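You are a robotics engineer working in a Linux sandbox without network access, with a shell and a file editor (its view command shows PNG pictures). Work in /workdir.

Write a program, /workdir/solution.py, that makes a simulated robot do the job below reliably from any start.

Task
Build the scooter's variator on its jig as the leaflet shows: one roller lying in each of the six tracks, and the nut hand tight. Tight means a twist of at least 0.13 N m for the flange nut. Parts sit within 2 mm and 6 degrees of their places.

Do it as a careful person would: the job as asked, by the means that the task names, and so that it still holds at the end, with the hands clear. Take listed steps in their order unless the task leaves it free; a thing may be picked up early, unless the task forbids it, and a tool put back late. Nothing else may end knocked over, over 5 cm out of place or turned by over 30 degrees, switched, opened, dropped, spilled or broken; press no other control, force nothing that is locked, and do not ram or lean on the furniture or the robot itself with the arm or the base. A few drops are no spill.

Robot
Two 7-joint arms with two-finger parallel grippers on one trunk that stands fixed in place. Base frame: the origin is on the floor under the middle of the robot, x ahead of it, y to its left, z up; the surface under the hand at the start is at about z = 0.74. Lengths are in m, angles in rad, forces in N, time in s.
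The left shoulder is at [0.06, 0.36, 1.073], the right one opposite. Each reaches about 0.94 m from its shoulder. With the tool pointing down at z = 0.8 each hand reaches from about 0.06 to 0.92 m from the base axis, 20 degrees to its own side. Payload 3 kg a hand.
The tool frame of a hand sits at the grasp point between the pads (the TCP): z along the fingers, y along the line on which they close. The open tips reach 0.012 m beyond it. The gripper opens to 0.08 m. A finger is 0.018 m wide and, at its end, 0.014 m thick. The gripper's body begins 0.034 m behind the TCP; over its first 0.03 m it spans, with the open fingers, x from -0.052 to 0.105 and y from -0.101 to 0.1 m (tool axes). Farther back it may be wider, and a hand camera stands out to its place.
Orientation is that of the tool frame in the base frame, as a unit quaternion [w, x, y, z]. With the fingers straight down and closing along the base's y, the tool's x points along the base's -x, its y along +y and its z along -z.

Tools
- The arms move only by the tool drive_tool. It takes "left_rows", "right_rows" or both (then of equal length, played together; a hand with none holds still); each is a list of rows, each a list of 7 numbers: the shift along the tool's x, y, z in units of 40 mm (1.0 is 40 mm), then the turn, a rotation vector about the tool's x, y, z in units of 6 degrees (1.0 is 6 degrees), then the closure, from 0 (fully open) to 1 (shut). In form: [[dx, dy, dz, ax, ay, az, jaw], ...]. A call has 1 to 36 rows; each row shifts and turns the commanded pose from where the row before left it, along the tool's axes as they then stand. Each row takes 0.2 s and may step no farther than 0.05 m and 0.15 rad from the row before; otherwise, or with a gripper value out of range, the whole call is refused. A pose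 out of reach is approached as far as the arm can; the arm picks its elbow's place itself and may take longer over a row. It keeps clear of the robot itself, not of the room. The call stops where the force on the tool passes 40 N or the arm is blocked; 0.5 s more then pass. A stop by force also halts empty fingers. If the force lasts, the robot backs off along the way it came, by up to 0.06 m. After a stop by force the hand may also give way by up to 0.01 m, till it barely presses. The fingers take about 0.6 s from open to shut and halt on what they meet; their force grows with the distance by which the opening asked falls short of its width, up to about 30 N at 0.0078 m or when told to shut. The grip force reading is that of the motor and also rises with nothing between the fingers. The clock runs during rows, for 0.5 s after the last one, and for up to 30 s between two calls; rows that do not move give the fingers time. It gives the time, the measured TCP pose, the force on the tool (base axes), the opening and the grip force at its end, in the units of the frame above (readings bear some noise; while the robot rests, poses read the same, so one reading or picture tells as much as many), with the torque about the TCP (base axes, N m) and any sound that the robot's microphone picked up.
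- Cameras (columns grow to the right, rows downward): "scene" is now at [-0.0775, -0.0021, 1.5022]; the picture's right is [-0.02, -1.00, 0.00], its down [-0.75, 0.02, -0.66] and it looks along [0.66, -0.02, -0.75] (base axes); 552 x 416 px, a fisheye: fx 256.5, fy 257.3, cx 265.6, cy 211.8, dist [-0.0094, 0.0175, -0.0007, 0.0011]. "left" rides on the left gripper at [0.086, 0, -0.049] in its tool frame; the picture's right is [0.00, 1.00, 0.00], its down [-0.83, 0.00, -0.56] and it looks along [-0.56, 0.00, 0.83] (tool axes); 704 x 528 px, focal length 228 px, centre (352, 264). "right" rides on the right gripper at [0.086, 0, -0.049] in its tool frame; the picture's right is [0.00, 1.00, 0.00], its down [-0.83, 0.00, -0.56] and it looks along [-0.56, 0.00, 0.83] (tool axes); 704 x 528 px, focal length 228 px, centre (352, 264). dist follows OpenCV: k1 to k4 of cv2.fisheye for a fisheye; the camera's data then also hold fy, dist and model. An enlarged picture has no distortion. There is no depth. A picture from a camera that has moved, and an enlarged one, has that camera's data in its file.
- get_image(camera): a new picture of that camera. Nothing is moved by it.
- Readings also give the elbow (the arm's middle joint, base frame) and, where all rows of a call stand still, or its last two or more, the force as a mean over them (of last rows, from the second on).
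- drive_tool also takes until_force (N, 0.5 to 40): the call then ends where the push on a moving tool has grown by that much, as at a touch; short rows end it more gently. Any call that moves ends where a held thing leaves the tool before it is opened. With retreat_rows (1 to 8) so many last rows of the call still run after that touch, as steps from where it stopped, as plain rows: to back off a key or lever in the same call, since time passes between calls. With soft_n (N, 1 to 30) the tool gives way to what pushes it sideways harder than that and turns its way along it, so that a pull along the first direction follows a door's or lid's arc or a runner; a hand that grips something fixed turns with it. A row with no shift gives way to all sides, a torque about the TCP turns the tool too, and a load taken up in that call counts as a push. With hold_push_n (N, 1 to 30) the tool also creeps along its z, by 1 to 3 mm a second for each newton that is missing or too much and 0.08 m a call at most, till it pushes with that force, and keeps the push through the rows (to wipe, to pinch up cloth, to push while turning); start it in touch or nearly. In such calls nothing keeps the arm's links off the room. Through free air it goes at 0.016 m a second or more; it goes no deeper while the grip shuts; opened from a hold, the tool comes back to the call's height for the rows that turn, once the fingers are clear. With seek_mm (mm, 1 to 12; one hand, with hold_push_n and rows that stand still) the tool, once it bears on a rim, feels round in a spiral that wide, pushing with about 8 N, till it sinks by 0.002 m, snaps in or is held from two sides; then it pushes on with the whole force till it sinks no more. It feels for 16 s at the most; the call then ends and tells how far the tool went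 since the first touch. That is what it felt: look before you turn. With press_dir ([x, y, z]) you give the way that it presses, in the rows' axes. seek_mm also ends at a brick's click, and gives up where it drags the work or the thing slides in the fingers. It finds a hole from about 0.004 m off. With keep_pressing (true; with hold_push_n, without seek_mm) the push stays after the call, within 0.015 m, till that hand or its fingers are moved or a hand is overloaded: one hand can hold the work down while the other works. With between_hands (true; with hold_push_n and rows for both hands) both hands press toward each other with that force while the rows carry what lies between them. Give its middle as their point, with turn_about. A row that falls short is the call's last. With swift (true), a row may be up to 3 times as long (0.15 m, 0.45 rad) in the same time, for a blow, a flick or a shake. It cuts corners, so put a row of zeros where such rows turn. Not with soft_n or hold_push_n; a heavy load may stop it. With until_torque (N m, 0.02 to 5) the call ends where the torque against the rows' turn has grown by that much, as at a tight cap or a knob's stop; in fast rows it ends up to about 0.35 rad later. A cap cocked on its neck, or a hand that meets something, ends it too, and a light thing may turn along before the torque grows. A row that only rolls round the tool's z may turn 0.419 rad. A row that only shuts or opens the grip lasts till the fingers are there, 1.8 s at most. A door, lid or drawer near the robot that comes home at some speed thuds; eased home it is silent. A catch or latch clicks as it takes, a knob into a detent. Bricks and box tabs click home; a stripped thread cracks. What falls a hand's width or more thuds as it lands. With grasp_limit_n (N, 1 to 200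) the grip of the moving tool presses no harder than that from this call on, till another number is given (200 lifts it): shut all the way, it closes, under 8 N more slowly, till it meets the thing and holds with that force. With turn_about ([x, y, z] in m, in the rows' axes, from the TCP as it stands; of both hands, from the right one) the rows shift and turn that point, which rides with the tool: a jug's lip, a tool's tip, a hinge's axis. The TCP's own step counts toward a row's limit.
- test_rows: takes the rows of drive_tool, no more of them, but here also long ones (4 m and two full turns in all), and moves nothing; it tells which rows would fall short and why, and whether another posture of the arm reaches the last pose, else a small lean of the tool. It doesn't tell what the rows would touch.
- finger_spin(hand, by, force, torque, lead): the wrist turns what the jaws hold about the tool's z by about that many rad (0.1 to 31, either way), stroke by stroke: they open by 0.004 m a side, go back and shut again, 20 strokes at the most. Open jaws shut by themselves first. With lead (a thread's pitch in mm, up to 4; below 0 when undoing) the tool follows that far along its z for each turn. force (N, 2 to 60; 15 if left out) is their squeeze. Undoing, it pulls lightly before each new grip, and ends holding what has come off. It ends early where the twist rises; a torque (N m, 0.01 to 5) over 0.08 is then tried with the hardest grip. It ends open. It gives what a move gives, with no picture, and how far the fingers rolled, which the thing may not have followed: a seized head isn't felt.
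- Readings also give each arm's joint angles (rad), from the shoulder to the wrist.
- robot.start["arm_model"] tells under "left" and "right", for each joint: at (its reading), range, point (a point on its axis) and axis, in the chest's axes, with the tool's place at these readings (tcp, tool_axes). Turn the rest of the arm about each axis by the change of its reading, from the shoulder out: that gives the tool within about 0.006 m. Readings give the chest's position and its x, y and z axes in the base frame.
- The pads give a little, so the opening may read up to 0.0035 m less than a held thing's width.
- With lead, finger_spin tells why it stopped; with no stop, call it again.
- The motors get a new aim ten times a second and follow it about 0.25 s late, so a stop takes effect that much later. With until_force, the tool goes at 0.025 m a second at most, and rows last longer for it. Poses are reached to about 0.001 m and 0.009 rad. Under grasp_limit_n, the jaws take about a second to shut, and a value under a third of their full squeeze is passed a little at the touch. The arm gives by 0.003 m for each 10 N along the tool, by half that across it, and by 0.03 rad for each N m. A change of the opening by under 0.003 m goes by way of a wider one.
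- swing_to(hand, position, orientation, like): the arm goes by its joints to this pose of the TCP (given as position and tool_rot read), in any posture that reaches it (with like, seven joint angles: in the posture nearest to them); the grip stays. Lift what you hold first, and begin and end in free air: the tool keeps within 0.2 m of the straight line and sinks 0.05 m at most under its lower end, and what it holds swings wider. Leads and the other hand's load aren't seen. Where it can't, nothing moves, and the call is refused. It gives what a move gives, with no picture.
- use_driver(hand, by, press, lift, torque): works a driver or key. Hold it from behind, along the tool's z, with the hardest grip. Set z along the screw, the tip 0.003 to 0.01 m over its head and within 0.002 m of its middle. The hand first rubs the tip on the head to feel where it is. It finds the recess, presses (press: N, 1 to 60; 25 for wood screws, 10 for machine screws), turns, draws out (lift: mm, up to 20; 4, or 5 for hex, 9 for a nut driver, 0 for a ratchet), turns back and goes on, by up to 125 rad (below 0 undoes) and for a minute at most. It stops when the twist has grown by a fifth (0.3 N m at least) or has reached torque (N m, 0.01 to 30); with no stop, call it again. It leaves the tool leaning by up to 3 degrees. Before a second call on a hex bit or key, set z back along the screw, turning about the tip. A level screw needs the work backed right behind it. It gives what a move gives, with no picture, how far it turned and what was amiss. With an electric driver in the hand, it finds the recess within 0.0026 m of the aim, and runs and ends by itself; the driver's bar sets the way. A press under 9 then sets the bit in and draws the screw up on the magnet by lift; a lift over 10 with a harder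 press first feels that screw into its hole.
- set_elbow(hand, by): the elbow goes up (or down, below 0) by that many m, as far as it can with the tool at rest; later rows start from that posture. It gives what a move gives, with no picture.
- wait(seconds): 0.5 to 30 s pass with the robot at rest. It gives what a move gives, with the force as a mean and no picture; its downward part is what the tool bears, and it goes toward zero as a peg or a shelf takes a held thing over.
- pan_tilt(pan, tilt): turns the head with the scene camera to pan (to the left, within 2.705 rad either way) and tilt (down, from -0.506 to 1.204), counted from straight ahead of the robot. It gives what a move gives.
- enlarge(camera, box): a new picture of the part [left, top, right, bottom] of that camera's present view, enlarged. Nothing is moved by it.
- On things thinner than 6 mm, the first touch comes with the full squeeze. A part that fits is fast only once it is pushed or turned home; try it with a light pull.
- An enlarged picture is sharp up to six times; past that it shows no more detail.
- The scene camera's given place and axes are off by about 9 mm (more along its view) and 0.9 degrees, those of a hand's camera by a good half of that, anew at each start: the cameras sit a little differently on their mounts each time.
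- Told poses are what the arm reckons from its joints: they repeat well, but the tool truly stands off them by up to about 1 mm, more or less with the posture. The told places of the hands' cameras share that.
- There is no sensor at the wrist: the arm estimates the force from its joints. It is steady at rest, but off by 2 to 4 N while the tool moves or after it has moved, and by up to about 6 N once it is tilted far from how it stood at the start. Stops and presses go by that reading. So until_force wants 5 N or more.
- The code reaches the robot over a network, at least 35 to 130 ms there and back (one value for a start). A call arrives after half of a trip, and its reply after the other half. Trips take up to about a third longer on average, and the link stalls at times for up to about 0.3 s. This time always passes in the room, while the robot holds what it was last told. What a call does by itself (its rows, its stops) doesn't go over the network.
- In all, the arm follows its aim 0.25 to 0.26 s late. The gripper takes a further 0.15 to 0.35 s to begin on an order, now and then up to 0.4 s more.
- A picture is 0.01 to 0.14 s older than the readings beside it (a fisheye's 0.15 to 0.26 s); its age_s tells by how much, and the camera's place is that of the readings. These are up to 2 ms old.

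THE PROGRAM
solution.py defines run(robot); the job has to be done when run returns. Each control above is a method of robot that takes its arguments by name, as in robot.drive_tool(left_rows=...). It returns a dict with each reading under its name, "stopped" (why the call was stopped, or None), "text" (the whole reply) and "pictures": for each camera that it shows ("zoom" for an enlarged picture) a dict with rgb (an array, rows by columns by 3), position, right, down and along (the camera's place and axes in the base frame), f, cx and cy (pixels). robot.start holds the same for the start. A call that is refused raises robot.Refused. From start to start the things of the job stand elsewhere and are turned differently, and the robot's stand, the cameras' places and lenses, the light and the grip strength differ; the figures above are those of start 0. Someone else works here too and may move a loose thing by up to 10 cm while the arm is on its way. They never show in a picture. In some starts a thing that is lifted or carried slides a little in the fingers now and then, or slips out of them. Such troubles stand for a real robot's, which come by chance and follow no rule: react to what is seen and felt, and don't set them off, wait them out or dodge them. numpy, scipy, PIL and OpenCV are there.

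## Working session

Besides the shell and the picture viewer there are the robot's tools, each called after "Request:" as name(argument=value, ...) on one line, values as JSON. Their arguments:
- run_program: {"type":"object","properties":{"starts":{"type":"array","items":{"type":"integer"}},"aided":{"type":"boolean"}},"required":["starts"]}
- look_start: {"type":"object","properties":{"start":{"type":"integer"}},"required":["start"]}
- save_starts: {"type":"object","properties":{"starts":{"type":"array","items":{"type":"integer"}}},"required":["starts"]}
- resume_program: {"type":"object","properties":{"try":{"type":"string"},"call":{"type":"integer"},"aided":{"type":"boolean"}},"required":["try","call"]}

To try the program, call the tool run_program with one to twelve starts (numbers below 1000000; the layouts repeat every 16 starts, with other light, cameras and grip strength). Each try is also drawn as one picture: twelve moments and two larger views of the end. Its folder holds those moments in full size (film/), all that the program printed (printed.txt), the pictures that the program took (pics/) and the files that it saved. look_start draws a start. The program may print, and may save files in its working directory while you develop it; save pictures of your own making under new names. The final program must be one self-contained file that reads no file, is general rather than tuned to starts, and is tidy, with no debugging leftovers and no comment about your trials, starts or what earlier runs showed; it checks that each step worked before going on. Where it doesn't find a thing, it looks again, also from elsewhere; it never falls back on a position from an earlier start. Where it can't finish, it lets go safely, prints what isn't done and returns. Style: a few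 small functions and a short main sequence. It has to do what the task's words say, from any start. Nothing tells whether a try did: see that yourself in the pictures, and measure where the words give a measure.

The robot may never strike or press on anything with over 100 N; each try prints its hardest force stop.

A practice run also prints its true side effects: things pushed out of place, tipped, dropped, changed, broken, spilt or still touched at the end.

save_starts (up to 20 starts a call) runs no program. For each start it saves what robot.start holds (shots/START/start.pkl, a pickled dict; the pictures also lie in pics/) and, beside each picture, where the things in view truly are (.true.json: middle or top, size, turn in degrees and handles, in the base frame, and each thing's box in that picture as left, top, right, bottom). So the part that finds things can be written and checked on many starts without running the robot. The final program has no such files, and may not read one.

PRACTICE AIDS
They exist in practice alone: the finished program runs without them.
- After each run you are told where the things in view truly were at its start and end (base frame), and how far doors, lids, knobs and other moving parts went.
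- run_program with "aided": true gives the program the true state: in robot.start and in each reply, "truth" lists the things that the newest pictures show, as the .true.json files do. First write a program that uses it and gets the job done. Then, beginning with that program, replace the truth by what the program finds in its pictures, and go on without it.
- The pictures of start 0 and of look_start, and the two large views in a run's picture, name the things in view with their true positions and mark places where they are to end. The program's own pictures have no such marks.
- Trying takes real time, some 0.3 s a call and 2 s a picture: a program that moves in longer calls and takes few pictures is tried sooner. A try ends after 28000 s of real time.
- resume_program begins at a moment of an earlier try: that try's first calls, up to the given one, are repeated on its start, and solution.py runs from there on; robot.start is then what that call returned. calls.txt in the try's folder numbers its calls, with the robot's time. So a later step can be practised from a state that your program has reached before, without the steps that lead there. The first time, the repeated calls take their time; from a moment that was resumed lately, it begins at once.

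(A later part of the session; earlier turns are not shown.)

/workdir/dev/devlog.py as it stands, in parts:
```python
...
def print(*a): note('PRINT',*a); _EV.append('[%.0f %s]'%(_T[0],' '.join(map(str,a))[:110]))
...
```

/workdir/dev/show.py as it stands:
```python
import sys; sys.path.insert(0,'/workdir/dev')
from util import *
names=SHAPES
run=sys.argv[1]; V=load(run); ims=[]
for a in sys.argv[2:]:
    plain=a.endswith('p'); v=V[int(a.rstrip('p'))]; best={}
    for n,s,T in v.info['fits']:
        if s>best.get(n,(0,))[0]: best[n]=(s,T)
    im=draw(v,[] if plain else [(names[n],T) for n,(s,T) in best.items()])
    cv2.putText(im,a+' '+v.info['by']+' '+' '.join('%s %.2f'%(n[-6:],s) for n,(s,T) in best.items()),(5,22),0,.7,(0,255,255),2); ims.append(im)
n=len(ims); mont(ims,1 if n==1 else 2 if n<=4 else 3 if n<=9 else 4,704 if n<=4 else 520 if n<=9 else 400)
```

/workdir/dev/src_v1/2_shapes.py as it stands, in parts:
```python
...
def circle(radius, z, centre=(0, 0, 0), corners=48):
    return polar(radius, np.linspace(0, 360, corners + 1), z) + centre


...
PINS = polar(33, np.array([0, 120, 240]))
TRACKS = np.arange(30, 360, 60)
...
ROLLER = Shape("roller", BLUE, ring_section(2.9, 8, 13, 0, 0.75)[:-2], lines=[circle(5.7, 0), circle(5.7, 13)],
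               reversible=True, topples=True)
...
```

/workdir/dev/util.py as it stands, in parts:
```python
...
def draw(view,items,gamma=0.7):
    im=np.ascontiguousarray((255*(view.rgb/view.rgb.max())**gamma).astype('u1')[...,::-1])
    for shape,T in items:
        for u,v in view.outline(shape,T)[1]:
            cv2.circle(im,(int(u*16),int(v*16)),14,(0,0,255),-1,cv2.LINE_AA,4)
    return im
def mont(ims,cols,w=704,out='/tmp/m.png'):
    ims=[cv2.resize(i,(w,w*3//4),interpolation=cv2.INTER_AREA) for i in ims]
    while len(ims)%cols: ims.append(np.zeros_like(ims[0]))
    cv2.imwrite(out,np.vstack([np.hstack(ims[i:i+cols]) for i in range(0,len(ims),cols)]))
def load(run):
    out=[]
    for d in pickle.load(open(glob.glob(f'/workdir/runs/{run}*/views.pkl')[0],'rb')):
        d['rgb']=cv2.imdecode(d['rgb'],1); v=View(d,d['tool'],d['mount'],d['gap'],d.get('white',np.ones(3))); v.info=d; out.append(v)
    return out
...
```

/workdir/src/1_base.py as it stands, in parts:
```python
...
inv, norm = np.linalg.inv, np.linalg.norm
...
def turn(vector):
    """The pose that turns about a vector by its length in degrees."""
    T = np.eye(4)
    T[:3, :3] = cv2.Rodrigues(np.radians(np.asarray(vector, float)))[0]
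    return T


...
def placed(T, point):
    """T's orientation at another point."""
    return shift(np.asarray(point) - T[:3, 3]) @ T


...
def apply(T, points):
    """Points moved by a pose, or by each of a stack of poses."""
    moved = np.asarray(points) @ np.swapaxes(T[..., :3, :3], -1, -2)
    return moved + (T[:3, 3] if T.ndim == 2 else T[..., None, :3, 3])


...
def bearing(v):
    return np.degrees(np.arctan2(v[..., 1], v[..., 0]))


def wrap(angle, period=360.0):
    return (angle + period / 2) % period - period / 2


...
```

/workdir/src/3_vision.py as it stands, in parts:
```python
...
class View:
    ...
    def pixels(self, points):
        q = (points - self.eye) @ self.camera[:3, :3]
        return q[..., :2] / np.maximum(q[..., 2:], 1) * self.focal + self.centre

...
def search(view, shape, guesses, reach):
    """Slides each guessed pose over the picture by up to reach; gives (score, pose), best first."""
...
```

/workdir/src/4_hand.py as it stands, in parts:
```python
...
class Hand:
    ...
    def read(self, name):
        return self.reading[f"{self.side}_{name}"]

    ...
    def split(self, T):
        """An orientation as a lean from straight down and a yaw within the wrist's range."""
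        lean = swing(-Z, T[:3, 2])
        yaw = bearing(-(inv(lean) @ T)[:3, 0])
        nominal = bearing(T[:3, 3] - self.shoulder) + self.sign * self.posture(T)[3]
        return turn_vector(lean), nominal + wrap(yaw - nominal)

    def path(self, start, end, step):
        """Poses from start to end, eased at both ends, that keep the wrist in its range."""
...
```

```bash
cd /workdir && grep "look.*view_work\|fit refit" runs/018_start32/log.txt | sed -n '28,60p' | cut -c1-150; python3 dev/show.py 018_start32 81p 85p 89p 91p
```

```text
 494.7 c250    fit refit 80 sliding sheave 0.58 [715.18 -10.1  789.28] ax[0. 0. 1.] yaw 63.8
 530.3 c274    look 85 left view_work [714.73  -9.54 812.  ] 52
 530.3 c274    fit refit 85 sliding sheave 0.82 [715.03  -9.55 789.27] ax[0. 0. 1.] yaw 64.7
 530.3 c274    fit refit 85 ramp plate 0.69 [715.45  -9.6  816.3 ] ax[0. 0. 1.] yaw 65.3
 562.9 c291    look 88 right view_work [714.73  -9.54 812.  ] 52
 562.9 c291    fit refit 88 sliding sheave 0.74 [715.16  -9.38 789.35] ax[-0.  0.  1.] yaw 65.5
 562.9 c291    fit refit 88 ramp plate 0.70 [715.29  -9.21 816.39] ax[ 0. -0.  1.] yaw 66.2
 641.9 c364    look 108 right view_work [714.73  -9.54 812.  ] 52
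 641.9 c364    fit refit 108 sliding sheave 0.82 [715.53  -8.89 789.28] ax[-0.  0.  1.] yaw 63.0
 641.9 c364    fit refit 108 ramp plate 0.73 [714.78  -9.68 816.33] ax[0. 0. 1.] yaw 63.4
 652.6 c370    look 112 right view_work [714.73  -9.54 812.  ] 52
 652.6 c370    fit refit 112 sliding sheave 0.85 [715.7   -9.13 789.25] ax[-0.  0.  1.] yaw 63.0
 652.6 c370    fit refit 112 ramp plate 0.73 [714.96  -9.93 816.28] ax[0. 0. 1.] yaw 63.4
 663.7 c376    look 116 right view_work [714.73  -9.54 812.  ] 52
 663.7 c376    fit refit 116 sliding sheave 0.81 [715.53  -9.16 789.01] ax[0. 0. 1.] yaw 56.2
 663.7 c376    fit refit 116 ramp plate 0.69 [714.78  -9.95 816.01] ax[0. 0. 1.] yaw 63.4
 674.8 c382    look 120 right view_work [714.73  -9.54 812.  ] 52
 674.8 c382    fit refit 120 sliding sheave 0.83 [715.62  -9.3  789.  ] ax[-0.  0.  1.] yaw 62.9
 674.8 c382    fit refit 120 ramp plate 0.73 [714.9  -10.08 816.01] ax[0. 0. 1.] yaw 63.3
 685.5 c388    look 124 right view_work [714.73  -9.54 812.  ] 52
 685.5 c388    fit refit 124 sliding sheave 0.84 [715.65  -8.93 789.11] ax[-0.  0.  1.] yaw 63.0
 685.5 c388    fit refit 124 ramp plate 0.72 [714.91  -9.72 816.14] ax[0. 0. 1.] yaw 63.4
 696.5 c394    look 128 right view_work [714.73  -9.54 812.  ] 52
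 696.5 c394    fit refit 128 sliding sheave 0.82 [715.73  -9.17 789.27] ax[-0.  0.  1.] yaw 62.9
 696.5 c394    fit refit 128 ramp plate 0.75 [714.96  -9.98 816.33] ax[0. 0. 1.] yaw 63.4
 706.8 c400    look 132 right view_work [714.73  -9.54 812.  ] 52
 706.8 c400    fit refit 132 sliding sheave 0.85 [715.42  -9.05 789.24] ax[-0.  0.  1.] yaw 63.0
 706.8 c400    fit refit 132 ramp plate 0.73 [714.67  -9.85 816.31] ax[0. 0. 1.] yaw 63.4
```

View /tmp/m.png

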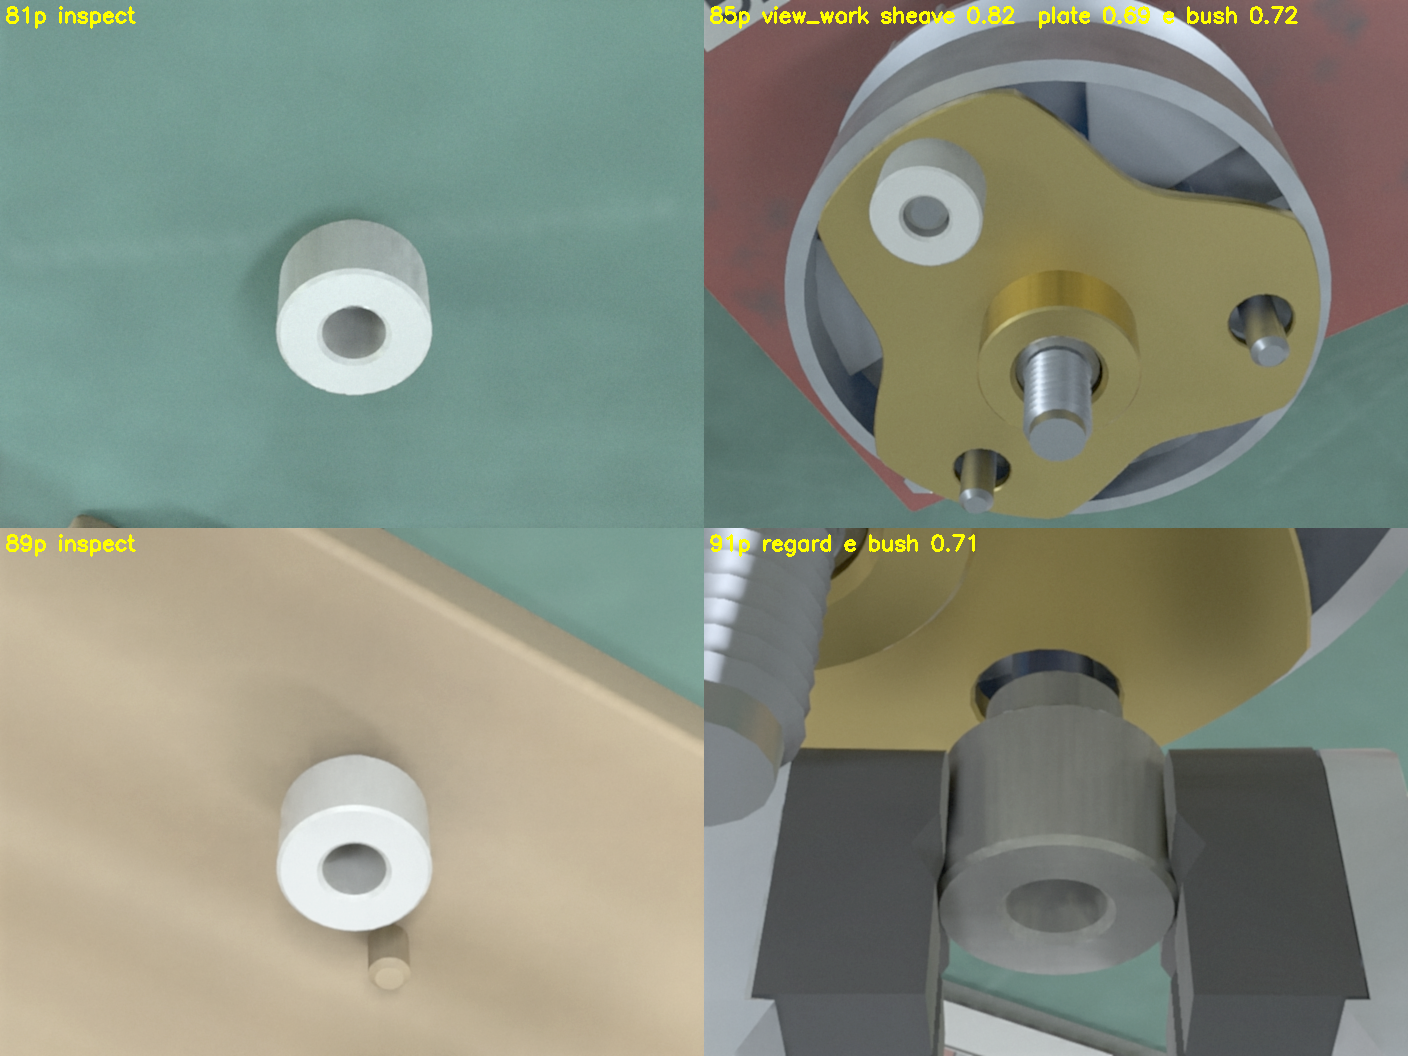

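```bash
cd /workdir && python3 dev/show.py 018_start32 92p 93p 94p 95p 96p 97p 98p 99p 100p 101p 102p 108p; grep "feel<lower<plug" runs/018_start32/log.txt | tail -13 | cut -c1-130
```

```text
 583.4 c303      r feel<lower<plug_bush 3 [728.7  21.5 835. ] err [-0.06  0.29  3.52] 0.2 gap 14.4 F [-1.  -2.7  6.9] Mz 0.07 st 0
 586.8 c307      r feel<lower<plug_bush 2 [729.3  21.1 836.4] err [-0.39 -0.8   5.01] 0.2 gap 14.4 F [-1.  -0.5  1. ] Mz 0.01 st 0
 590.0 c311      r feel<lower<plug_bush 3 [728.6  21.5 835.1] err [0.53 0.77 3.72] 0.3 gap 14.4 F [-1.2 -1.   6.6] Mz 0.22 st 0.40
 593.1 c315      r feel<lower<plug_bush 2 [728.3  21.8 835.2] err [ 0.01 -0.32  3.8 ] 0.3 gap 14.2 F [-3.  -3.1  6.9] Mz 0.07 st 0
 596.6 c319      r feel<lower<plug_bush 2 [730.   20.7 835.6] err [0.59 0.24 4.18] 0.2 gap 14.2 F [0.1 1.  2.4] Mz -0.02 st 0.42 S
 599.8 c323      r feel<lower<plug_bush 2 [728.8  21.7 836.5] err [-0.33 -1.09  5.12] 0.3 gap 14.2 F [-1.5 -2.2  1.8] Mz -0.10 st 
 603.1 c327      r feel<lower<plug_bush 3 [729.1  20.7 835.4] err [0.51 0.89 3.99] 0.2 gap 14.2 F [-2.  -1.1  7. ] Mz 0.01 st 0.41
 606.3 c331      r feel<lower<plug_bush 3 [727.7  22.  835.6] err [0.31 0.44 4.21] 0.3 gap 14.2 F [-1.  -0.2  6.5] Mz 0.06 st 0.37
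 610.2 c335      r feel<lower<plug_bush 3 [730.3  20.6 835.6] err [-0.01 -0.42  4.18] 0.3 gap 14.2 F [0.2 0.1 2.1] Mz 0.00 st 0.40
 613.5 c339      r feel<lower<plug_bush 2 [730.9  20.9 836.4] err [ 0.23 -1.7   5.03] 0.6 gap 14.2 F [-2.2 -1.7  1.2] Mz 0.02 st 0
 617.3 c343      r feel<lower<plug_bush 3 [727.6  21.6 835.4] err [0.53 1.57 4.02] 0.5 gap 14.2 F [-1.1 -0.1  3. ] Mz 0.12 st 0.35
 620.5 c347      r feel<lower<plug_bush 2 [727.2  22.3 835.5] err [-0.34 -0.75  4.08] 0.5 gap 14.2 F [-0.9 -3.2  2.1] Mz 0.06 st 0
 624.3 c351      r feel<lower<plug_bush 3 [730.6  20.1 836.1] err [0.52 0.63 4.68] 0.4 gap 14.2 F [0.5 0.8 2.1] Mz -0.03 st 0.38 S
```

View /tmp/m.png

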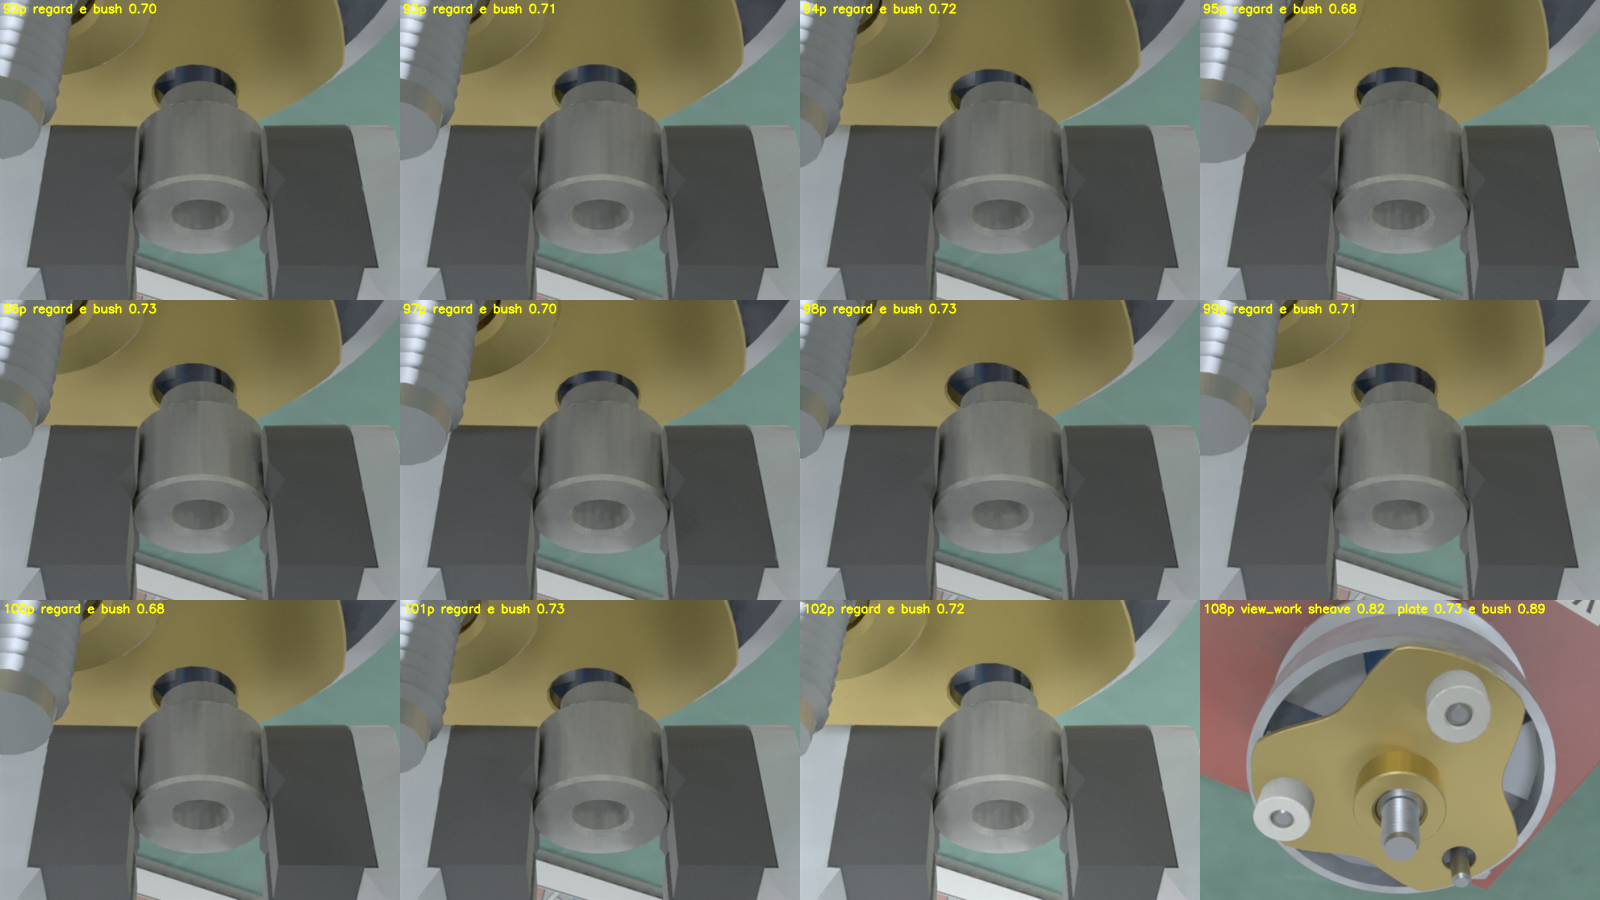

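```bash
cd /workdir && cat > /tmp/z.py <<'EOF'
import sys; sys.path.insert(0,'/workdir/dev')
from util import *
V=load('018_start32'); ims=[]
for i in (80,85,88,108):
    v=V[i]; f={n:(s,T) for n,s,T in v.info['fits']}
    S=f['sliding sheave'][1]; P=max([(s,T) for n,s,T in v.info['fits'] if n=='ramp plate'],key=lambda a:a[0])[1]
    im=cv2.resize(v.rgb[...,::-1],None,fx=4,fy=4,interpolation=cv2.INTER_CUBIC)
    im2=im.copy()
    for pin in PINS:
        for T,pts,c in ((S,circle(2.9,29.1,pin),(0,0,255)),(S,circle(2,38.6,pin),(0,0,255)),(P,circle(5.3,2,pin),(0,255,0))):
            for u,w in v.pixels(apply(T,pts))[::2]: cv2.circle(im,(int(u*4+1.5),int(w*4+1.5)),1,c,-1)
    for pin in PINS:
        u,w=(v.pixels(apply(S,pin+Z*32))*4).astype(int); c=cv2.getRectSubPix(im,(400,340),(float(u),float(w))); ims.append(c)
cv2.imwrite('/tmp/m.png',np.hstack([np.vstack(ims[i:i+3]) for i in range(0,12,3)]))
EOF
python3 /tmp/z.py
```

```text
(no output)
```

View /tmp/m.png

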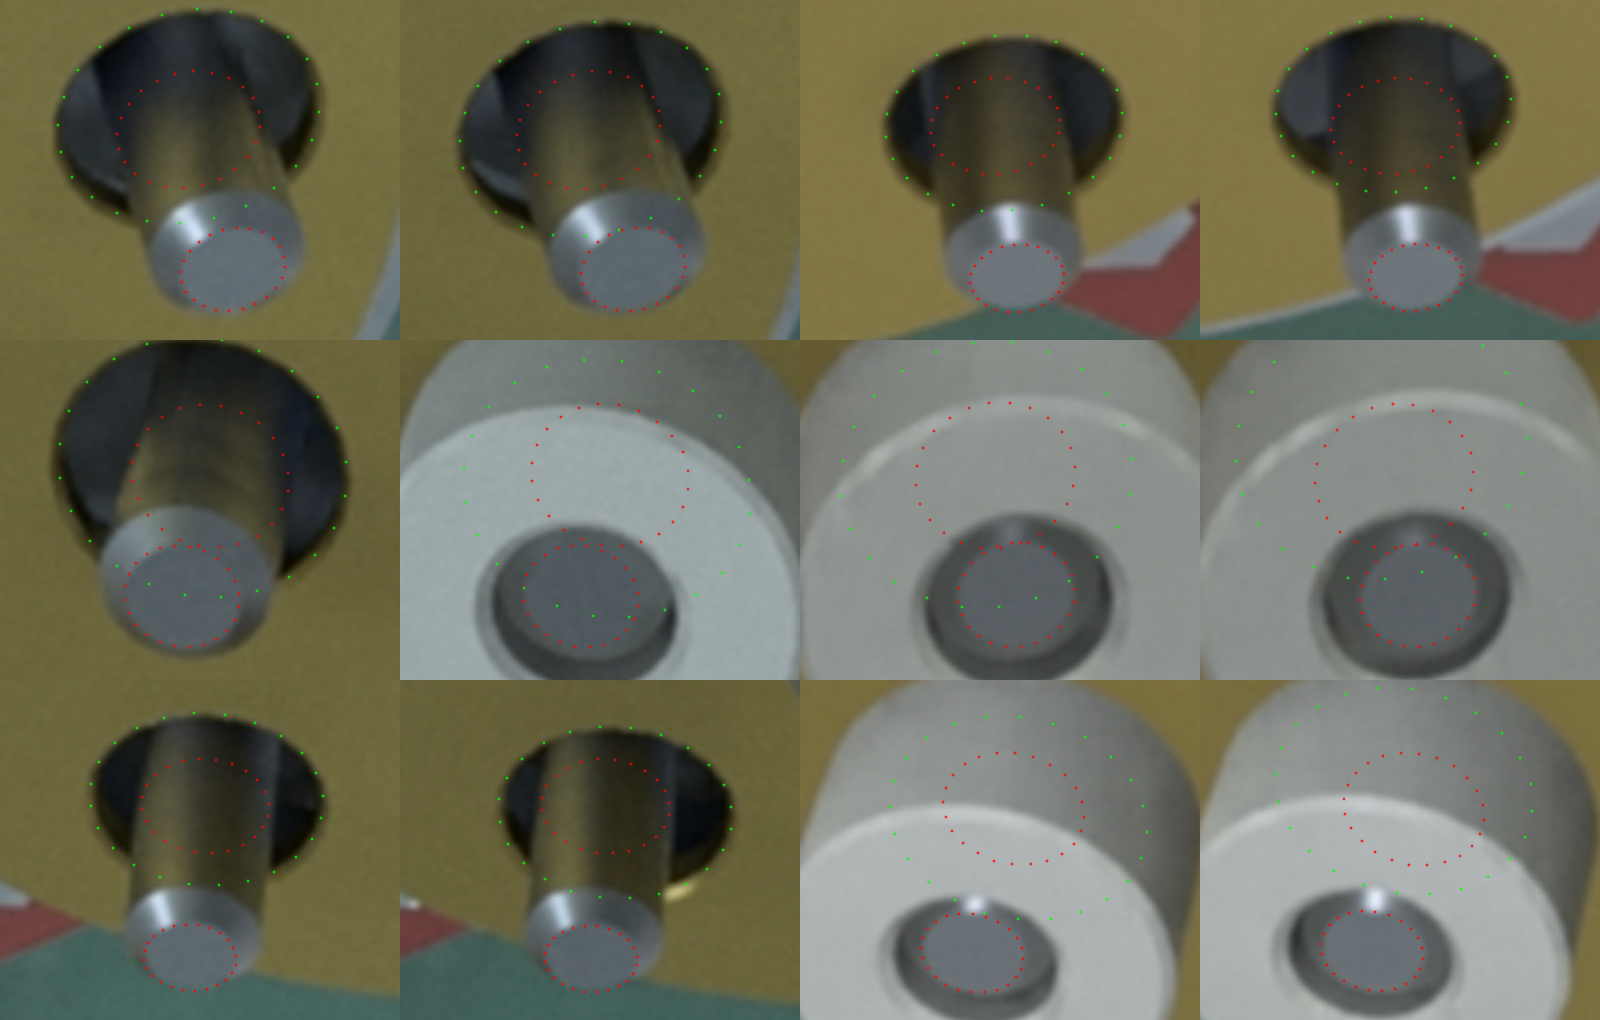

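```bash
cd /workdir && for s in 39 47 40; do echo == $s; grep -n "PICK roller\|lay_roller\|held\|CHECK roller" runs/018_start$s/log.txt | awk '/PICK roller/{p=1} p' | grep -v "look\|travel<carry\|move<l" | cut -c1-175 | sed 's/<build_in//; s/Mz.*st//' | head -42; done | cut -d: -f2- | head -120
```

```text
== 39
 184.1 c104  PICK roller right cost 3.14 w 13 lean 0 tip -0 -> lean 0 tip -0 goal [649.86  23.4  814.32] ax[-0.53  0.85 -0.  ] yaw -148.2 held [ 7.   0.  14.5] gz 74.3
 194.4 c110    held True [ 7.35  0.13 14.3 ] change [-0.28  0.13  0.16] [ 0.01 -0.    0.31]
 197.3 c113      r feel<lay_roller 6 [653.4  32.4 828.5] err [ 0.7  -0.17  0.89] 0.3 gap 11.8 F [1.3 0.3 2. ]  0.00  
 198.4 c114      r set_gap<let_go<lay_roller 1 [653.1  32.2 827.5] err [ 0.4  -0.37 -0.11] 0.3 gap 16.0 F [ 0.3  0.5 -0.6]  0.00  
 204.8 c117  CHECK roller True missing 5 [([-17.8, -11.2, 67.6], 1.0)] strays []
 213.8 c119  PICK roller right cost 3.30 w 13 lean 15 tip 15 -> lean 0 tip -0 goal [688.14  45.86 814.56] ax[-0.53  0.85  0.  ] yaw -148.0 held [-7.   0.  14.5] gz 74.6
 225.5 c125    held True [-6.58  0.16 13.69] change [ 0.58  0.16 -0.14] [-0.74  0.01 -0.74]
 228.6 c128      r feel<lay_roller 7 [678.9  48.6 828.6] err [-0.35  0.18  1.58] 0.2 gap 11.8 F [ 0.9 -0.8  2.9]  0.00  
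 229.8 c129      r set_gap<let_go<lay_roller 1 [680.1  49.  826.2] err [ 0.85  0.58 -0.82] 0.4 gap 16.9 F [ 5.7  1.6 -0.1]  0.00  
 236.1 c132  CHECK roller True missing 4 [([-18.3, -10.9, 67.5], 1.0), ([19.2, 9.2, 67.4], 1.0)] strays []
 245.9 c134  PICK roller right cost 3.54 w 13 lean 15 tip 15 -> lean 0 tip -0 goal [671.04  17.04 814.29] ax[-1.    0.03 -0.  ] yaw -91.9 held [ 7.   0.  14.5] gz 74.3
 259.2 c140    held True [ 7.16  0.17 14.24] change [-0.03  0.17  0.03] [-0.13 -0.04  0.4 ]
 262.4 c143      r feel<lay_roller 7 [664.3  24.6 828.4] err [-0.67  0.03  0.84] 0.2 gap 11.8 F [0.3 0.3 2. ]  0.00  
 263.6 c144      r set_gap<let_go<lay_roller 1 [664.5  24.9 827.8] err [-0.47  0.33  0.24] 0.2 gap 15.8 F [0.7 0.5 0.2]  0.00  
 268.1 c147  CHECK roller True missing 3 [([-18.2, -10.7, 67.6], 1.0), ([-1.1, -21.4, 67.4], 1.0), ([19.3, 9.3, 67.4], 1.0)] strays []
 274.5 c149  PICK roller right cost 4.20 w 13 lean 15 tip 15 -> lean 0 tip -0 goal [672.66  61.84 814.37] ax[-1.    0.03 -0.  ] yaw -92.0 held [-7.   0.  14.5] gz 74.4
 285.8 c155    held True [-6.6   0.45 14.31] change [ 0.71  0.45 -0.2 ] [-1.66 -0.01 -0.57]
 289.0 c158      r feel<lay_roller 7 [666.3  56.1 829.4] err [0.38 0.2  1.73] 0.3 gap 11.8 F [0.1 1.  2.7]  0.00  
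 290.2 c159      r set_gap<let_go<lay_roller 1 [665.1  57.  827.1] err [-0.82  1.1  -0.57] 0.3 gap 16.0 F [-1.3  2.2 -0.6]  0.00  
 294.7 c162  CHECK roller False missing 3 [([-17.8, -11.4, 67.2], 1.0), ([0.8, -22.1, 67.1], 1.0), ([18.9, 10.1, 67.6], 1.0)] strays [('roller', [664.4, 61.8, 811.9])]
 319.3 c171  CHECK roller False missing 3 [([-17.8, -11.6, 67.2], 1.0), ([0.8, -22.2, 66.8], 1.0), ([18.9, 10.0, 67.4], 1.0)] strays [('roller', [664.4, 61.6, 811.8])]
 343.5 c180  CHECK roller False missing 3 [([-18.0, -11.4, 67.0], 1.0), ([0.6, -22.1, 67.0], 1.0), ([18.8, 10.1, 67.4], 1.0)] strays [('roller', [664.3, 61.8, 811.8])]
 367.8 c189  CHECK roller False missing 3 [([-18.1, -11.4, 67.2], 1.0), ([0.4, -22.0, 67.1], 1.0), ([18.6, 10.2, 67.6], 1.0)] strays [('roller', [664.1, 61.8, 812.0])]
 392.1 c198  CHECK roller False missing 3 [([-17.4, -12.5, 67.1], 1.0), ([1.8, -21.9, 67.6], 1.0), ([18.7, 10.1, 67.7], 1.0)] strays [('roller', [664.2, 61.8, 812.0])]
 416.6 c207  CHECK roller False missing 3 [([-17.9, -11.3, 67.1], 1.0), ([0.7, -21.9, 67.1], 1.0), ([18.8, 10.3, 67.6], 1.0)] strays [('roller', [664.3, 62.0, 811.6])]
 440.9 c216  CHECK roller False missing 3 [([-17.9, -11.4, 67.4], 1.0), ([0.7, -22.1, 67.2], 1.0), ([18.8, 10.1, 67.9], 1.0)] strays [('roller', [664.3, 61.7, 812.3])]
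 465.6 c225  CHECK roller False missing 3 [([-17.8, -11.5, 67.1], 1.0), ([0.8, -22.1, 66.9], 1.0), ([19.0, 10.0, 67.3], 1.0)] strays [('roller', [664.4, 61.6, 812.2])]
== 47
 202.1 c104  PICK roller right cost 4.20 w 13 lean 2 tip -0 -> lean 0 tip 0 goal [749.83 -28.02 814.37] ax[-0.53  0.85  0.  ] yaw -148.3 held [ 7.   0.  14.5] gz 74.4
 211.8 c110    held True [ 7.38 -0.24 14.74] change [ 0.19 -0.24 -0.08] [ 0.51 -0.05 -0.59]
 215.0 c113      r feel<lay_roller 7 [753.1 -17.7 830.1] err [0.17 0.49 1.99] 0.1 gap 12.0 F [-1.1  0.8  2.3]  0.50  
 216.2 c114      r set_gap<let_go<lay_roller 1 [753. -18. 828.] err [ 0.07  0.19 -0.11] 0.3 gap 16.0 F [ 0.1  0.7 -0.1]  0.50  
 225.3 c117  CHECK roller False missing 6 [] strays [('roller', [747.6, -23.1, 812.7])]
 245.7 c124  CHECK roller False missing 6 [] strays [('roller', [747.6, -23.1, 812.7])]
 266.7 c131  CHECK roller True missing 5 [([-19.8, -10.5, 67.6], 1.0)] strays []
 279.4 c134  PICK roller right cost 4.36 w 13 lean 2 tip -0 -> lean 0 tip 0 goal [742.73  -5.57 814.74] ax[0.49 0.87 0.  ] yaw 150.9 held [ 7.   0.  14.5] gz 74.8
 290.2 c140    held True [ 6.72 -0.12 14.28] change [-0.44 -0.12 -0.05] [ 0.59 -0.01  0.41]
 293.5 c143      r feel<lay_roller 7 [752.2  -2.7 833. ] err [0.34 0.07 5.15] 0.3 gap 12.0 F [-0.3  0.3  2.1] opped in row 7 (right hand): 
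 297.9 c145    held True [ 6.53 -0.14 14.49] change [-0.19 -0.02  0.21] [ 0.   -0.03  0.05]
 317.2 c155  CHECK roller False missing 6 [] strays [('roller', [747.9, -22.4, 812.7])]
 317.2 c155  PICK roller right cost 21.01 w 17.00 lean 21 tip -15 -> lean 18 tip 6 goal [577.49  -0.35 747.88] ax[0.48 0.82 0.31] yaw 121.8 held [ 7.  -0.  13.5] gz 9.9
 363.1 c165  CHECK roller False missing 6 [] strays [('roller', [747.4, -23.8, 812.6])]
 363.1 c165  PICK roller right cost 20.02 w 17.00 lean 21 tip -15 -> lean 13 tip -2 goal [585.94   1.92 747.88] ax[-0.82  0.48  0.31] yaw -169.1 held [ 7.  -0.  13.5] gz 9
 408.5 c175  CHECK roller False missing 6 [] strays [('roller', [747.7, -23.6, 813.1])]
 408.5 c175  PICK roller right cost 23.54 w 17.00 lean 21 tip -15 -> lean 19 tip 6 goal [585.94   1.92 747.88] ax[-0.82  0.48  0.31] yaw -148.2 held [ 7.  -0.  13.5] gz 9.
 461.4 c189  CHECK roller False missing 6 [] strays [('roller', [746.4, -24.0, 812.1])]
 461.4 c189  PICK roller right cost 21.56 w 17.00 lean 15 tip 15 -> lean 48 tip 43 goal [577.49  -0.35 747.88] ax[0.48 0.82 0.31] yaw -1.8 held [-7.  -0.  13.5] gz 9.9
 510.9 c204  CHECK roller False missing 6 [] strays [('roller', [748.1, -21.1, 812.7])]
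== 40
 201.3 c103  PICK roller right cost 3.10 w 13 lean 1 tip -0 -> lean 0 tip -0 goal [ 700.47 -127.07  814.53] ax[-0.53  0.85 -0.  ] yaw -147.9 held [ 7.   0.  14.5] gz 74.5
 214.8 c109    held True [ 7.3   0.32 14.97] change [0.46 0.32 0.43] [-2.38  0.    1.2 ]
 217.9 c112      r feel<lay_roller 7 [ 703.1 -117.3  828.8] err [0.28 0.04 0.73] 0.2 gap 12.0 F [-0.5 -1.5  1.2]  0.00  
 219.4 c113      r set_gap<let_go<lay_roller 1 [ 702.9 -117.2  828.8] err [0.08 0.14 0.73] 0.4 gap 15.9 F [-0.6 -1.5  0.8]  0.00  
 225.3 c116  CHECK roller True missing 5 [([-17.7, -11.6, 67.1], 1.0)] strays []
 235.1 c118  PICK roller right cost 3.50 w 13 lean 15 tip 15 -> lean 0 tip -0 goal [ 737.81 -103.24  814.19] ax[-0.53  0.85 -0.  ] yaw -147.9 held [-7.   0.  14.5] gz 74.2
 246.6 c124    held True [-6.67  0.1  14.51] change [ 0.89  0.1  -0.3 ] [ 1.22  0.03 -0.26]
 249.5 c127      r feel<lay_roller 6 [ 729.5 -101.6  828.3] err [ 0.05 -0.19  0.53] 0.3 gap 12.0 F [ 0.5 -2.3  3.5]  0.00  
 250.7 c128      r set_gap<let_go<lay_roller 1 [ 730.3 -100.7  826.9] err [ 0.85  0.71 -0.87] 0.3 gap 17.4 F [4.7 1.1 0.1]  0.00  
 251.8 c129  PRINT Setback: the right hand was stopped: stopped in row 3 (right hand): the held thing left the tool; the commanded pose is now the measured one.
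 276.4 c138  CHECK roller True missing 4 [([-19.5, -8.4, 67.2], 1.0), ([19.3, 9.2, 67.0], 1.0)] strays []
 286.8 c140  PICK roller right cost 3.20 w 13 lean 1 tip -0 -> lean 0 tip 0 goal [ 719.25 -131.73  814.36] ax[-1.   0.1 -0. ] yaw -95.5 held [ 7.   0.  14.5] gz 74.3
 298.6 c146    held True [ 6.99  0.15 14.52] change [-0.19  0.15  0.19] [-0.7  -0.03 -0.52]
 301.6 c149      r feel<lay_roller 6 [ 714.  -124.2  828.3] err [ 0.38 -0.    0.75] 0.1 gap 12.0 F [ 0.8 -0.3  3.9]  0.00  
 302.7 c150      r set_gap<let_go<lay_roller 1 [ 713.9 -125.1  827. ] err [ 0.28 -0.9  -0.55] 0.1 gap 15.9 F [ 0.3 -1.6  1.1]  0.00  
 307.2 c153  CHECK roller True missing 3 [([-18.8, -9.2, 67.0], 1.0), ([-1.0, -20.8, 67.2], 1.0), ([19.6, 9.1, 67.1], 1.0)] strays []
 315.8 c155  PICK roller right cost 3.43 w 13 lean 15 tip 15 -> lean 0 tip 0 goal [723.78 -87.5  814.25] ax[-1.    0.08 -0.  ] yaw -94.6 held [-7.   0.  14.5] gz 74.2
 328.0 c161    held True [-4.3   0.43 13.63] change [ 1.65  0.43 -0.61] [-1.9  -0.02 -1.25]
 330.7 c164      r feel<lay_roller 7 [717.4 -91.2 839. ] err [ 0.56 -0.09 12.07] 0.2 gap 12.0 F [ 0.1 -2.3  1.2] opped in row 4 (right hand
 335.1 c166    held True [-5.37  0.22 13.95] change [-1.06 -0.21  0.32] [ 0.95 -0.05 -0.42]
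 351.2 c175  CHECK roller False missing 3 [([-19.0, -9.1, 67.2], 1.0), ([-1.3, -20.7, 67.4], 1.0), ([19.6, 8.9, 67.1], 1.0)] strays []
 358.8 c177  PICK roller right cost 3.13 w 13 lean 0 tip -0 -> lean 0 tip -0 goal [723.86 -87.56 814.29] ax[-1.    0.09 -0.  ] yaw -94.9 held [-7.   0.  14.5] gz 74.3
 369.7 c183    held True [-6.79 -0.07 14.18] change [ 0.26 -0.07 -0.2 ] [-0.03 -0.03  0.88]
 372.9 c186      r feel<lay_roller 7 [717.5 -94.  828.5] err [ 0.28 -0.48  1.03] 0.3 gap 12.0 F [-1.4 -1.6  3.2]  0.00  
 374.0 c187      r set_gap<let_go<lay_roller 1 [717.2 -93.9 827.4] err [-0.02 -0.38 -0.07] 0.2 gap 15.9 F [-1.2 -0.5  2.2]  0.00  
 378.3 c190  CHECK roller True missing 2 [([2.5, 21.4, 67.4], 1.0), ([-18.9, -9.2, 67.1], 1.0), ([-1.2, -20.8, 67.4], 1.0), ([19.6, 8.8, 67.4], 1.0)] strays []
 410.2 c197  PICK roller right cost 4.91 w 16 lean 28 tip 28 -> lean 30 tip 30 goal [590.66   4.04 748.5 ] ax[0. 1. 0.] yaw 90.0 held [-2.33  0.    8.75] gz 8.5
 422.8 c203    held True [-3.52  0.1   8.84] change [-0.03  0.1   0.5 ] [0.14 2.35 0.06]
 432.7 c208  PICK roller right cost 3.09 w 13 lean 2 tip -0 -> lean 0 tip -0 goal [ 730.14 -127.59  814.4 ] ax[0.57 0.82 0.  ] yaw 145.1 held [-7.   0.  14.5] gz 74.4
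 442.6 c214    held True [-5.23  0.13 13.96] change [ 1.15  0.13 -0.25] [ 0.07  0.01 -0.06]
 445.5 c217      r feel<lay_roller 6 [ 730.7 -119.9  829.2] err [ 0.74 -0.31  1.93] 0.1 gap 12.0 F [-0.4 -0.8  3.9]  0.00  
 446.7 c218      r set_gap<let_go<lay_roller 1 [ 730.4 -119.7  827.1] err [ 0.44 -0.11 -0.17] 0.1 gap 15.9 F [ 0.5 -0.6  0.5]  0.00  
 454.8 c221  CHECK roller False missing 2 [([0.7, 21.3, 67.2], 1.0), ([-18.4, -10.9, 67.0], 1.0), ([0.2, -21.1, 67.2], 1.0), ([21.0, 11.3, 67.2], 1.0)] strays [('roller', 
 479.5 c230  CHECK roller False missing 2 [([0.8, 21.1, 67.3], 1.0), ([-18.4, -11.1, 67.0], 1.0), ([0.3, -21.4, 67.4], 1.0), ([18.8, 9.8, 67.4], 1.0)] strays [('roller', [
 504.1 c239  CHECK roller False missing 2 [([0.8, 21.3, 67.1], 1.0), ([-18.3, -10.9, 67.0], 1.0), ([0.3, -21.2, 67.1], 1.0), ([18.8, 10.0, 67.2], 1.0)] strays [('roller', 
 529.1 c248  CHECK roller False missing 2 [([0.8, 21.3, 67.1], 1.0), ([-18.3, -10.9, 66.8], 1.0), ([0.3, -21.2, 67.0], 1.0), ([18.8, 10.0, 67.1], 1.0)] strays [('roller', 
 554.1 c257  CHECK roller False missing 2 [([0.9, 21.1, 67.4], 1.0), ([-18.2, -11.0, 67.1], 1.0), ([0.4, -21.3, 67.3], 1.0), ([18.8, 9.9, 67.4], 1.0)] strays [('roller', [
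 579.3 c266  CHECK roller False missing 2 [([0.7, 21.2, 67.3], 1.0), ([-18.4, -10.9, 67.2], 1.0), ([0.2, -21.3, 67.2], 1.0), ([21.0, 11.3, 67.5], 1.0)] strays [('roller', 
 604.6 c275  CHECK roller False missing 2 [([0.5, 21.2, 67.3], 1.0), ([-18.5, -11.0, 67.1], 1.0), ([0.1, -21.3, 67.2], 1.0), ([18.6, 9.9, 67.2], 1.0)] strays [('roller', [
 629.7 c284  CHECK roller False missing 2 [([0.7, 21.0, 67.1], 1.0), ([-18.4, -11.2, 66.8], 1.0), ([0.2, -21.5, 67.0], 1.0), ([18.7, 9.7, 67.1], 1.0)] strays [('roller', [
```

```bash
cd /workdir && cat > /tmp/z.py <<'EOF'
import sys,re; sys.path.insert(0,'/workdir/dev')
from util import *
for run in sys.argv[1:]:
    V=load(run); L=open(f'/workdir/runs/{run}/log.txt').read().split('\n'); print(run)
    for n,l in enumerate(L):
        m=re.search(r'look (\d+) (\w+) lay_roller',l)
        if not m: continue
        i=int(m[1]); v=V[i]; S=v.info['fits'][0][2]; Rr=V[i-1].info['fits'][0][2]; held=inv(V[i-1].tool)@Rr
        fe=[x for x in L[n:n+6] if 'feel<lay' in x][0]; p=np.array(re.search(r'\[(.*?)\]',fe)[1].split(),float); e=np.array(re.search(r'err \[(.*?)\]',fe)[1].split(),float)
        R2=placed(v.tool,p)@held; mid=apply(inv(S)@R2,ROLLER.middle); a=TRACKS[np.abs(wrap(TRACKS-bearing(mid))).argmin()]
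        q=apply(turn(-Z*a),mid); ax=(turn(-Z*a)@inv(S)@R2)[:3,2]
        nx=[w for w in V[i+1:] if w.info['by']=='view_work'][0]; S2=nx.info['fits'][0][2]; q2=apply(turn(-Z*a)@inv(S2)@R2,ROLLER.middle)
        ck=[x for x in L[n:] if 'CHECK' in x][0].split()[4]
        print(i,m[2],'rel',q,'axis',ax,'by later view',q2,'scores %.2f %.2f'%(V[i-1].info['fits'][0][1],v.info['fits'][0][1]),'ez %.1f'%e[2],'heldx %.1f'%apply(held,ROLLER.middle)[0],ck)
EOF
python3 /tmp/z.py 018_start32 018_start39 018_start47 018_start40
```

```text
018_start32
44 right rel [22.28  0.65 24.89] axis [-0.01 -1.   -0.02] by later view [22.    0.52 24.59] scores 0.64 0.76 ez 0.9 heldx 6.0 True
48 right rel [21.61  0.52 24.04] axis [-0.    1.    0.03] by later view [21.93  0.42 24.37] scores 0.34 0.76 ez 0.1 heldx -6.6 True
52 right rel [22.79 -0.31 24.32] axis [-0.  1.  0.] by later view [22.97 -0.46 24.15] scores 0.39 0.79 ez 0.4 heldx -6.1 True
56 left rel [22.7   1.01 36.91] axis [-0.02  1.    0.  ] by later view [23.85  1.44 36.85] scores 0.43 0.79 ez 12.9 heldx -4.8 False
63 left rel [22.   -0.31 25.01] axis [ 0.01 -1.    0.02] by later view [21.85 -0.53 25.05] scores 0.60 0.77 ez 1.0 heldx 7.2 True
67 right rel [29.26  0.16 24.67] axis [0.03 1.   0.  ] by later view [29.77  0.59 24.7 ] scores 0.31 0.77 ez 1.2 heldx -13.9 True
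76 right rel [22.08  0.58 25.2 ] axis [-0. -1.  0.] by later view [21.88  0.   25.11] scores 0.43 0.68 ez 1.2 heldx 7.3 True
018_start39
43 right rel [21.83  0.4  24.9 ] axis [-0.01 -1.    0.  ] by later view [21.47 -0.72 24.68] scores 0.61 0.75 ez 0.9 heldx 7.4 True
47 right rel [22.23  0.63 25.63] axis [-0.01  1.    0.01] by later view [22.8   2.15 25.63] scores 0.51 0.80 ez 1.6 heldx -6.6 True
51 right rel [22.38 -0.72 24.87] axis [-0.01 -1.   -0.  ] by later view [22.25 -0.72 24.86] scores 0.55 0.72 ez 0.8 heldx 7.2 True
55 right rel [22.69  0.11 25.81] axis [-0.01  1.    0.03] by later view [23.58 -1.18 25.7 ] scores 0.48 0.80 ez 1.7 heldx -6.6 False
018_start47
43 right rel [21.93 -0.1  25.98] axis [ 0.01 -1.   -0.01] by later view [21.45 -0.15 25.75] scores 0.50 0.72 ez 2.0 heldx 7.4 False
53 right rel [22.1  -0.19 29.15] axis [-0. -1. -0.] by later view [22.37  0.02 29.03] scores 0.69 0.76 ez 5.2 heldx 6.7 False
018_start40
43 right rel [22.12 -0.74 24.69] axis [-0.03 -1.    0.04] by later view [21.75 -0.47 24.72] scores 0.60 0.74 ez 0.7 heldx 7.3 True
47 right rel [22.35 -0.48 24.5 ] axis [-0.01  1.   -0.02] by later view [22.86  1.5  24.42] scores 0.42 0.80 ez 0.5 heldx -6.7 True
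53 right rel [22.4   0.32 24.74] axis [ 0.01 -1.    0.01] by later view [21.98 -0.55 24.54] scores 0.53 0.70 ez 0.8 heldx 7.0 True
57 right rel [22.39 -0.05 36.06] axis [-0.02  1.    0.03] by later view [22.57  0.01 36.11] scores 0.41 0.78 ez 12.1 heldx -4.3 False
65 right rel [22.05 -0.4  25.05] axis [ 0.01  1.   -0.  ] by later view [22.43 -0.74 24.97] scores 0.41 0.77 ez 1.0 heldx -6.8 True
73 right rel [23.24  0.29 25.92] axis [-0.01  1.    0.01] by later view [23.77 -1.1  26.06] scores 0.45 0.81 ez 1.9 heldx -5.2 False
```

```bash
cd /workdir && for s in 39 47 40; do grep "fit find_stray" runs/018_start$s/log.txt | head -3| cut -c1-130; done; cat > /tmp/z.py <<'EOF'
import sys,re; sys.path.insert(0,'/workdir/dev')
from util import *
ims=[]
for run in ('018_start39','018_start47','018_start40'):
    V=load(run); L=open(f'/workdir/runs/{run}/log.txt').read()
    i=int(re.search(r'fit find_stray (\d+)',L)[1]); v=V[i]; f=max([x for x in v.info['fits'] if x[0]=='roller' and x[2][2,3]>0 and abs(x[2][2,2])>.2],key=lambda x:x[1])
    u,w=v.pixels(apply(f[2],ROLLER.middle))
    for im in (draw(v,[]),draw(v,[(ROLLER,f[2])])): ims.append(cv2.getRectSubPix(im,(280,210),(float(u),float(w))))
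mont(ims[::2]+ims[1::2],3,520)
EOF
python3 /tmp/z.py
```

```text
 294.7 c162    fit find_stray 56 roller 0.67 [660.41  61.57 806.71] ax[0.61 0.03 0.79] yaw -27.5
 319.3 c171    fit find_stray 59 roller 0.69 [660.48  61.39 806.66] ax[0.61 0.03 0.79] yaw 16.2
 343.5 c180    fit find_stray 62 roller 0.69 [660.31  61.56 806.64] ax[0.61 0.03 0.79] yaw -6.8
 225.3 c117    fit find_stray 44 roller 0.74 [750.21 -27.34 808.53] ax[-0.4   0.65  0.64] yaw 97.8
 245.7 c124    fit find_stray 47 roller 0.73 [750.2  -27.3  808.56] ax[-0.41  0.65  0.64] yaw 113.4
 317.2 c155    fit find_stray 58 roller 0.66 [749.93 -26.09 807.74] ax[-0.32  0.57  0.76] yaw 122.5
 454.8 c221    fit find_stray 74 roller 0.71 [ 739.55 -117.91  805.85] ax[-0.34 -0.58  0.74] yaw -108.7
 479.5 c230    fit find_stray 77 roller 0.73 [ 739.62 -118.16  806.09] ax[-0.34 -0.58  0.74] yaw -132.0
 504.1 c239    fit find_stray 80 roller 0.72 [ 739.67 -117.98  805.91] ax[-0.35 -0.58  0.74] yaw -132.3
```

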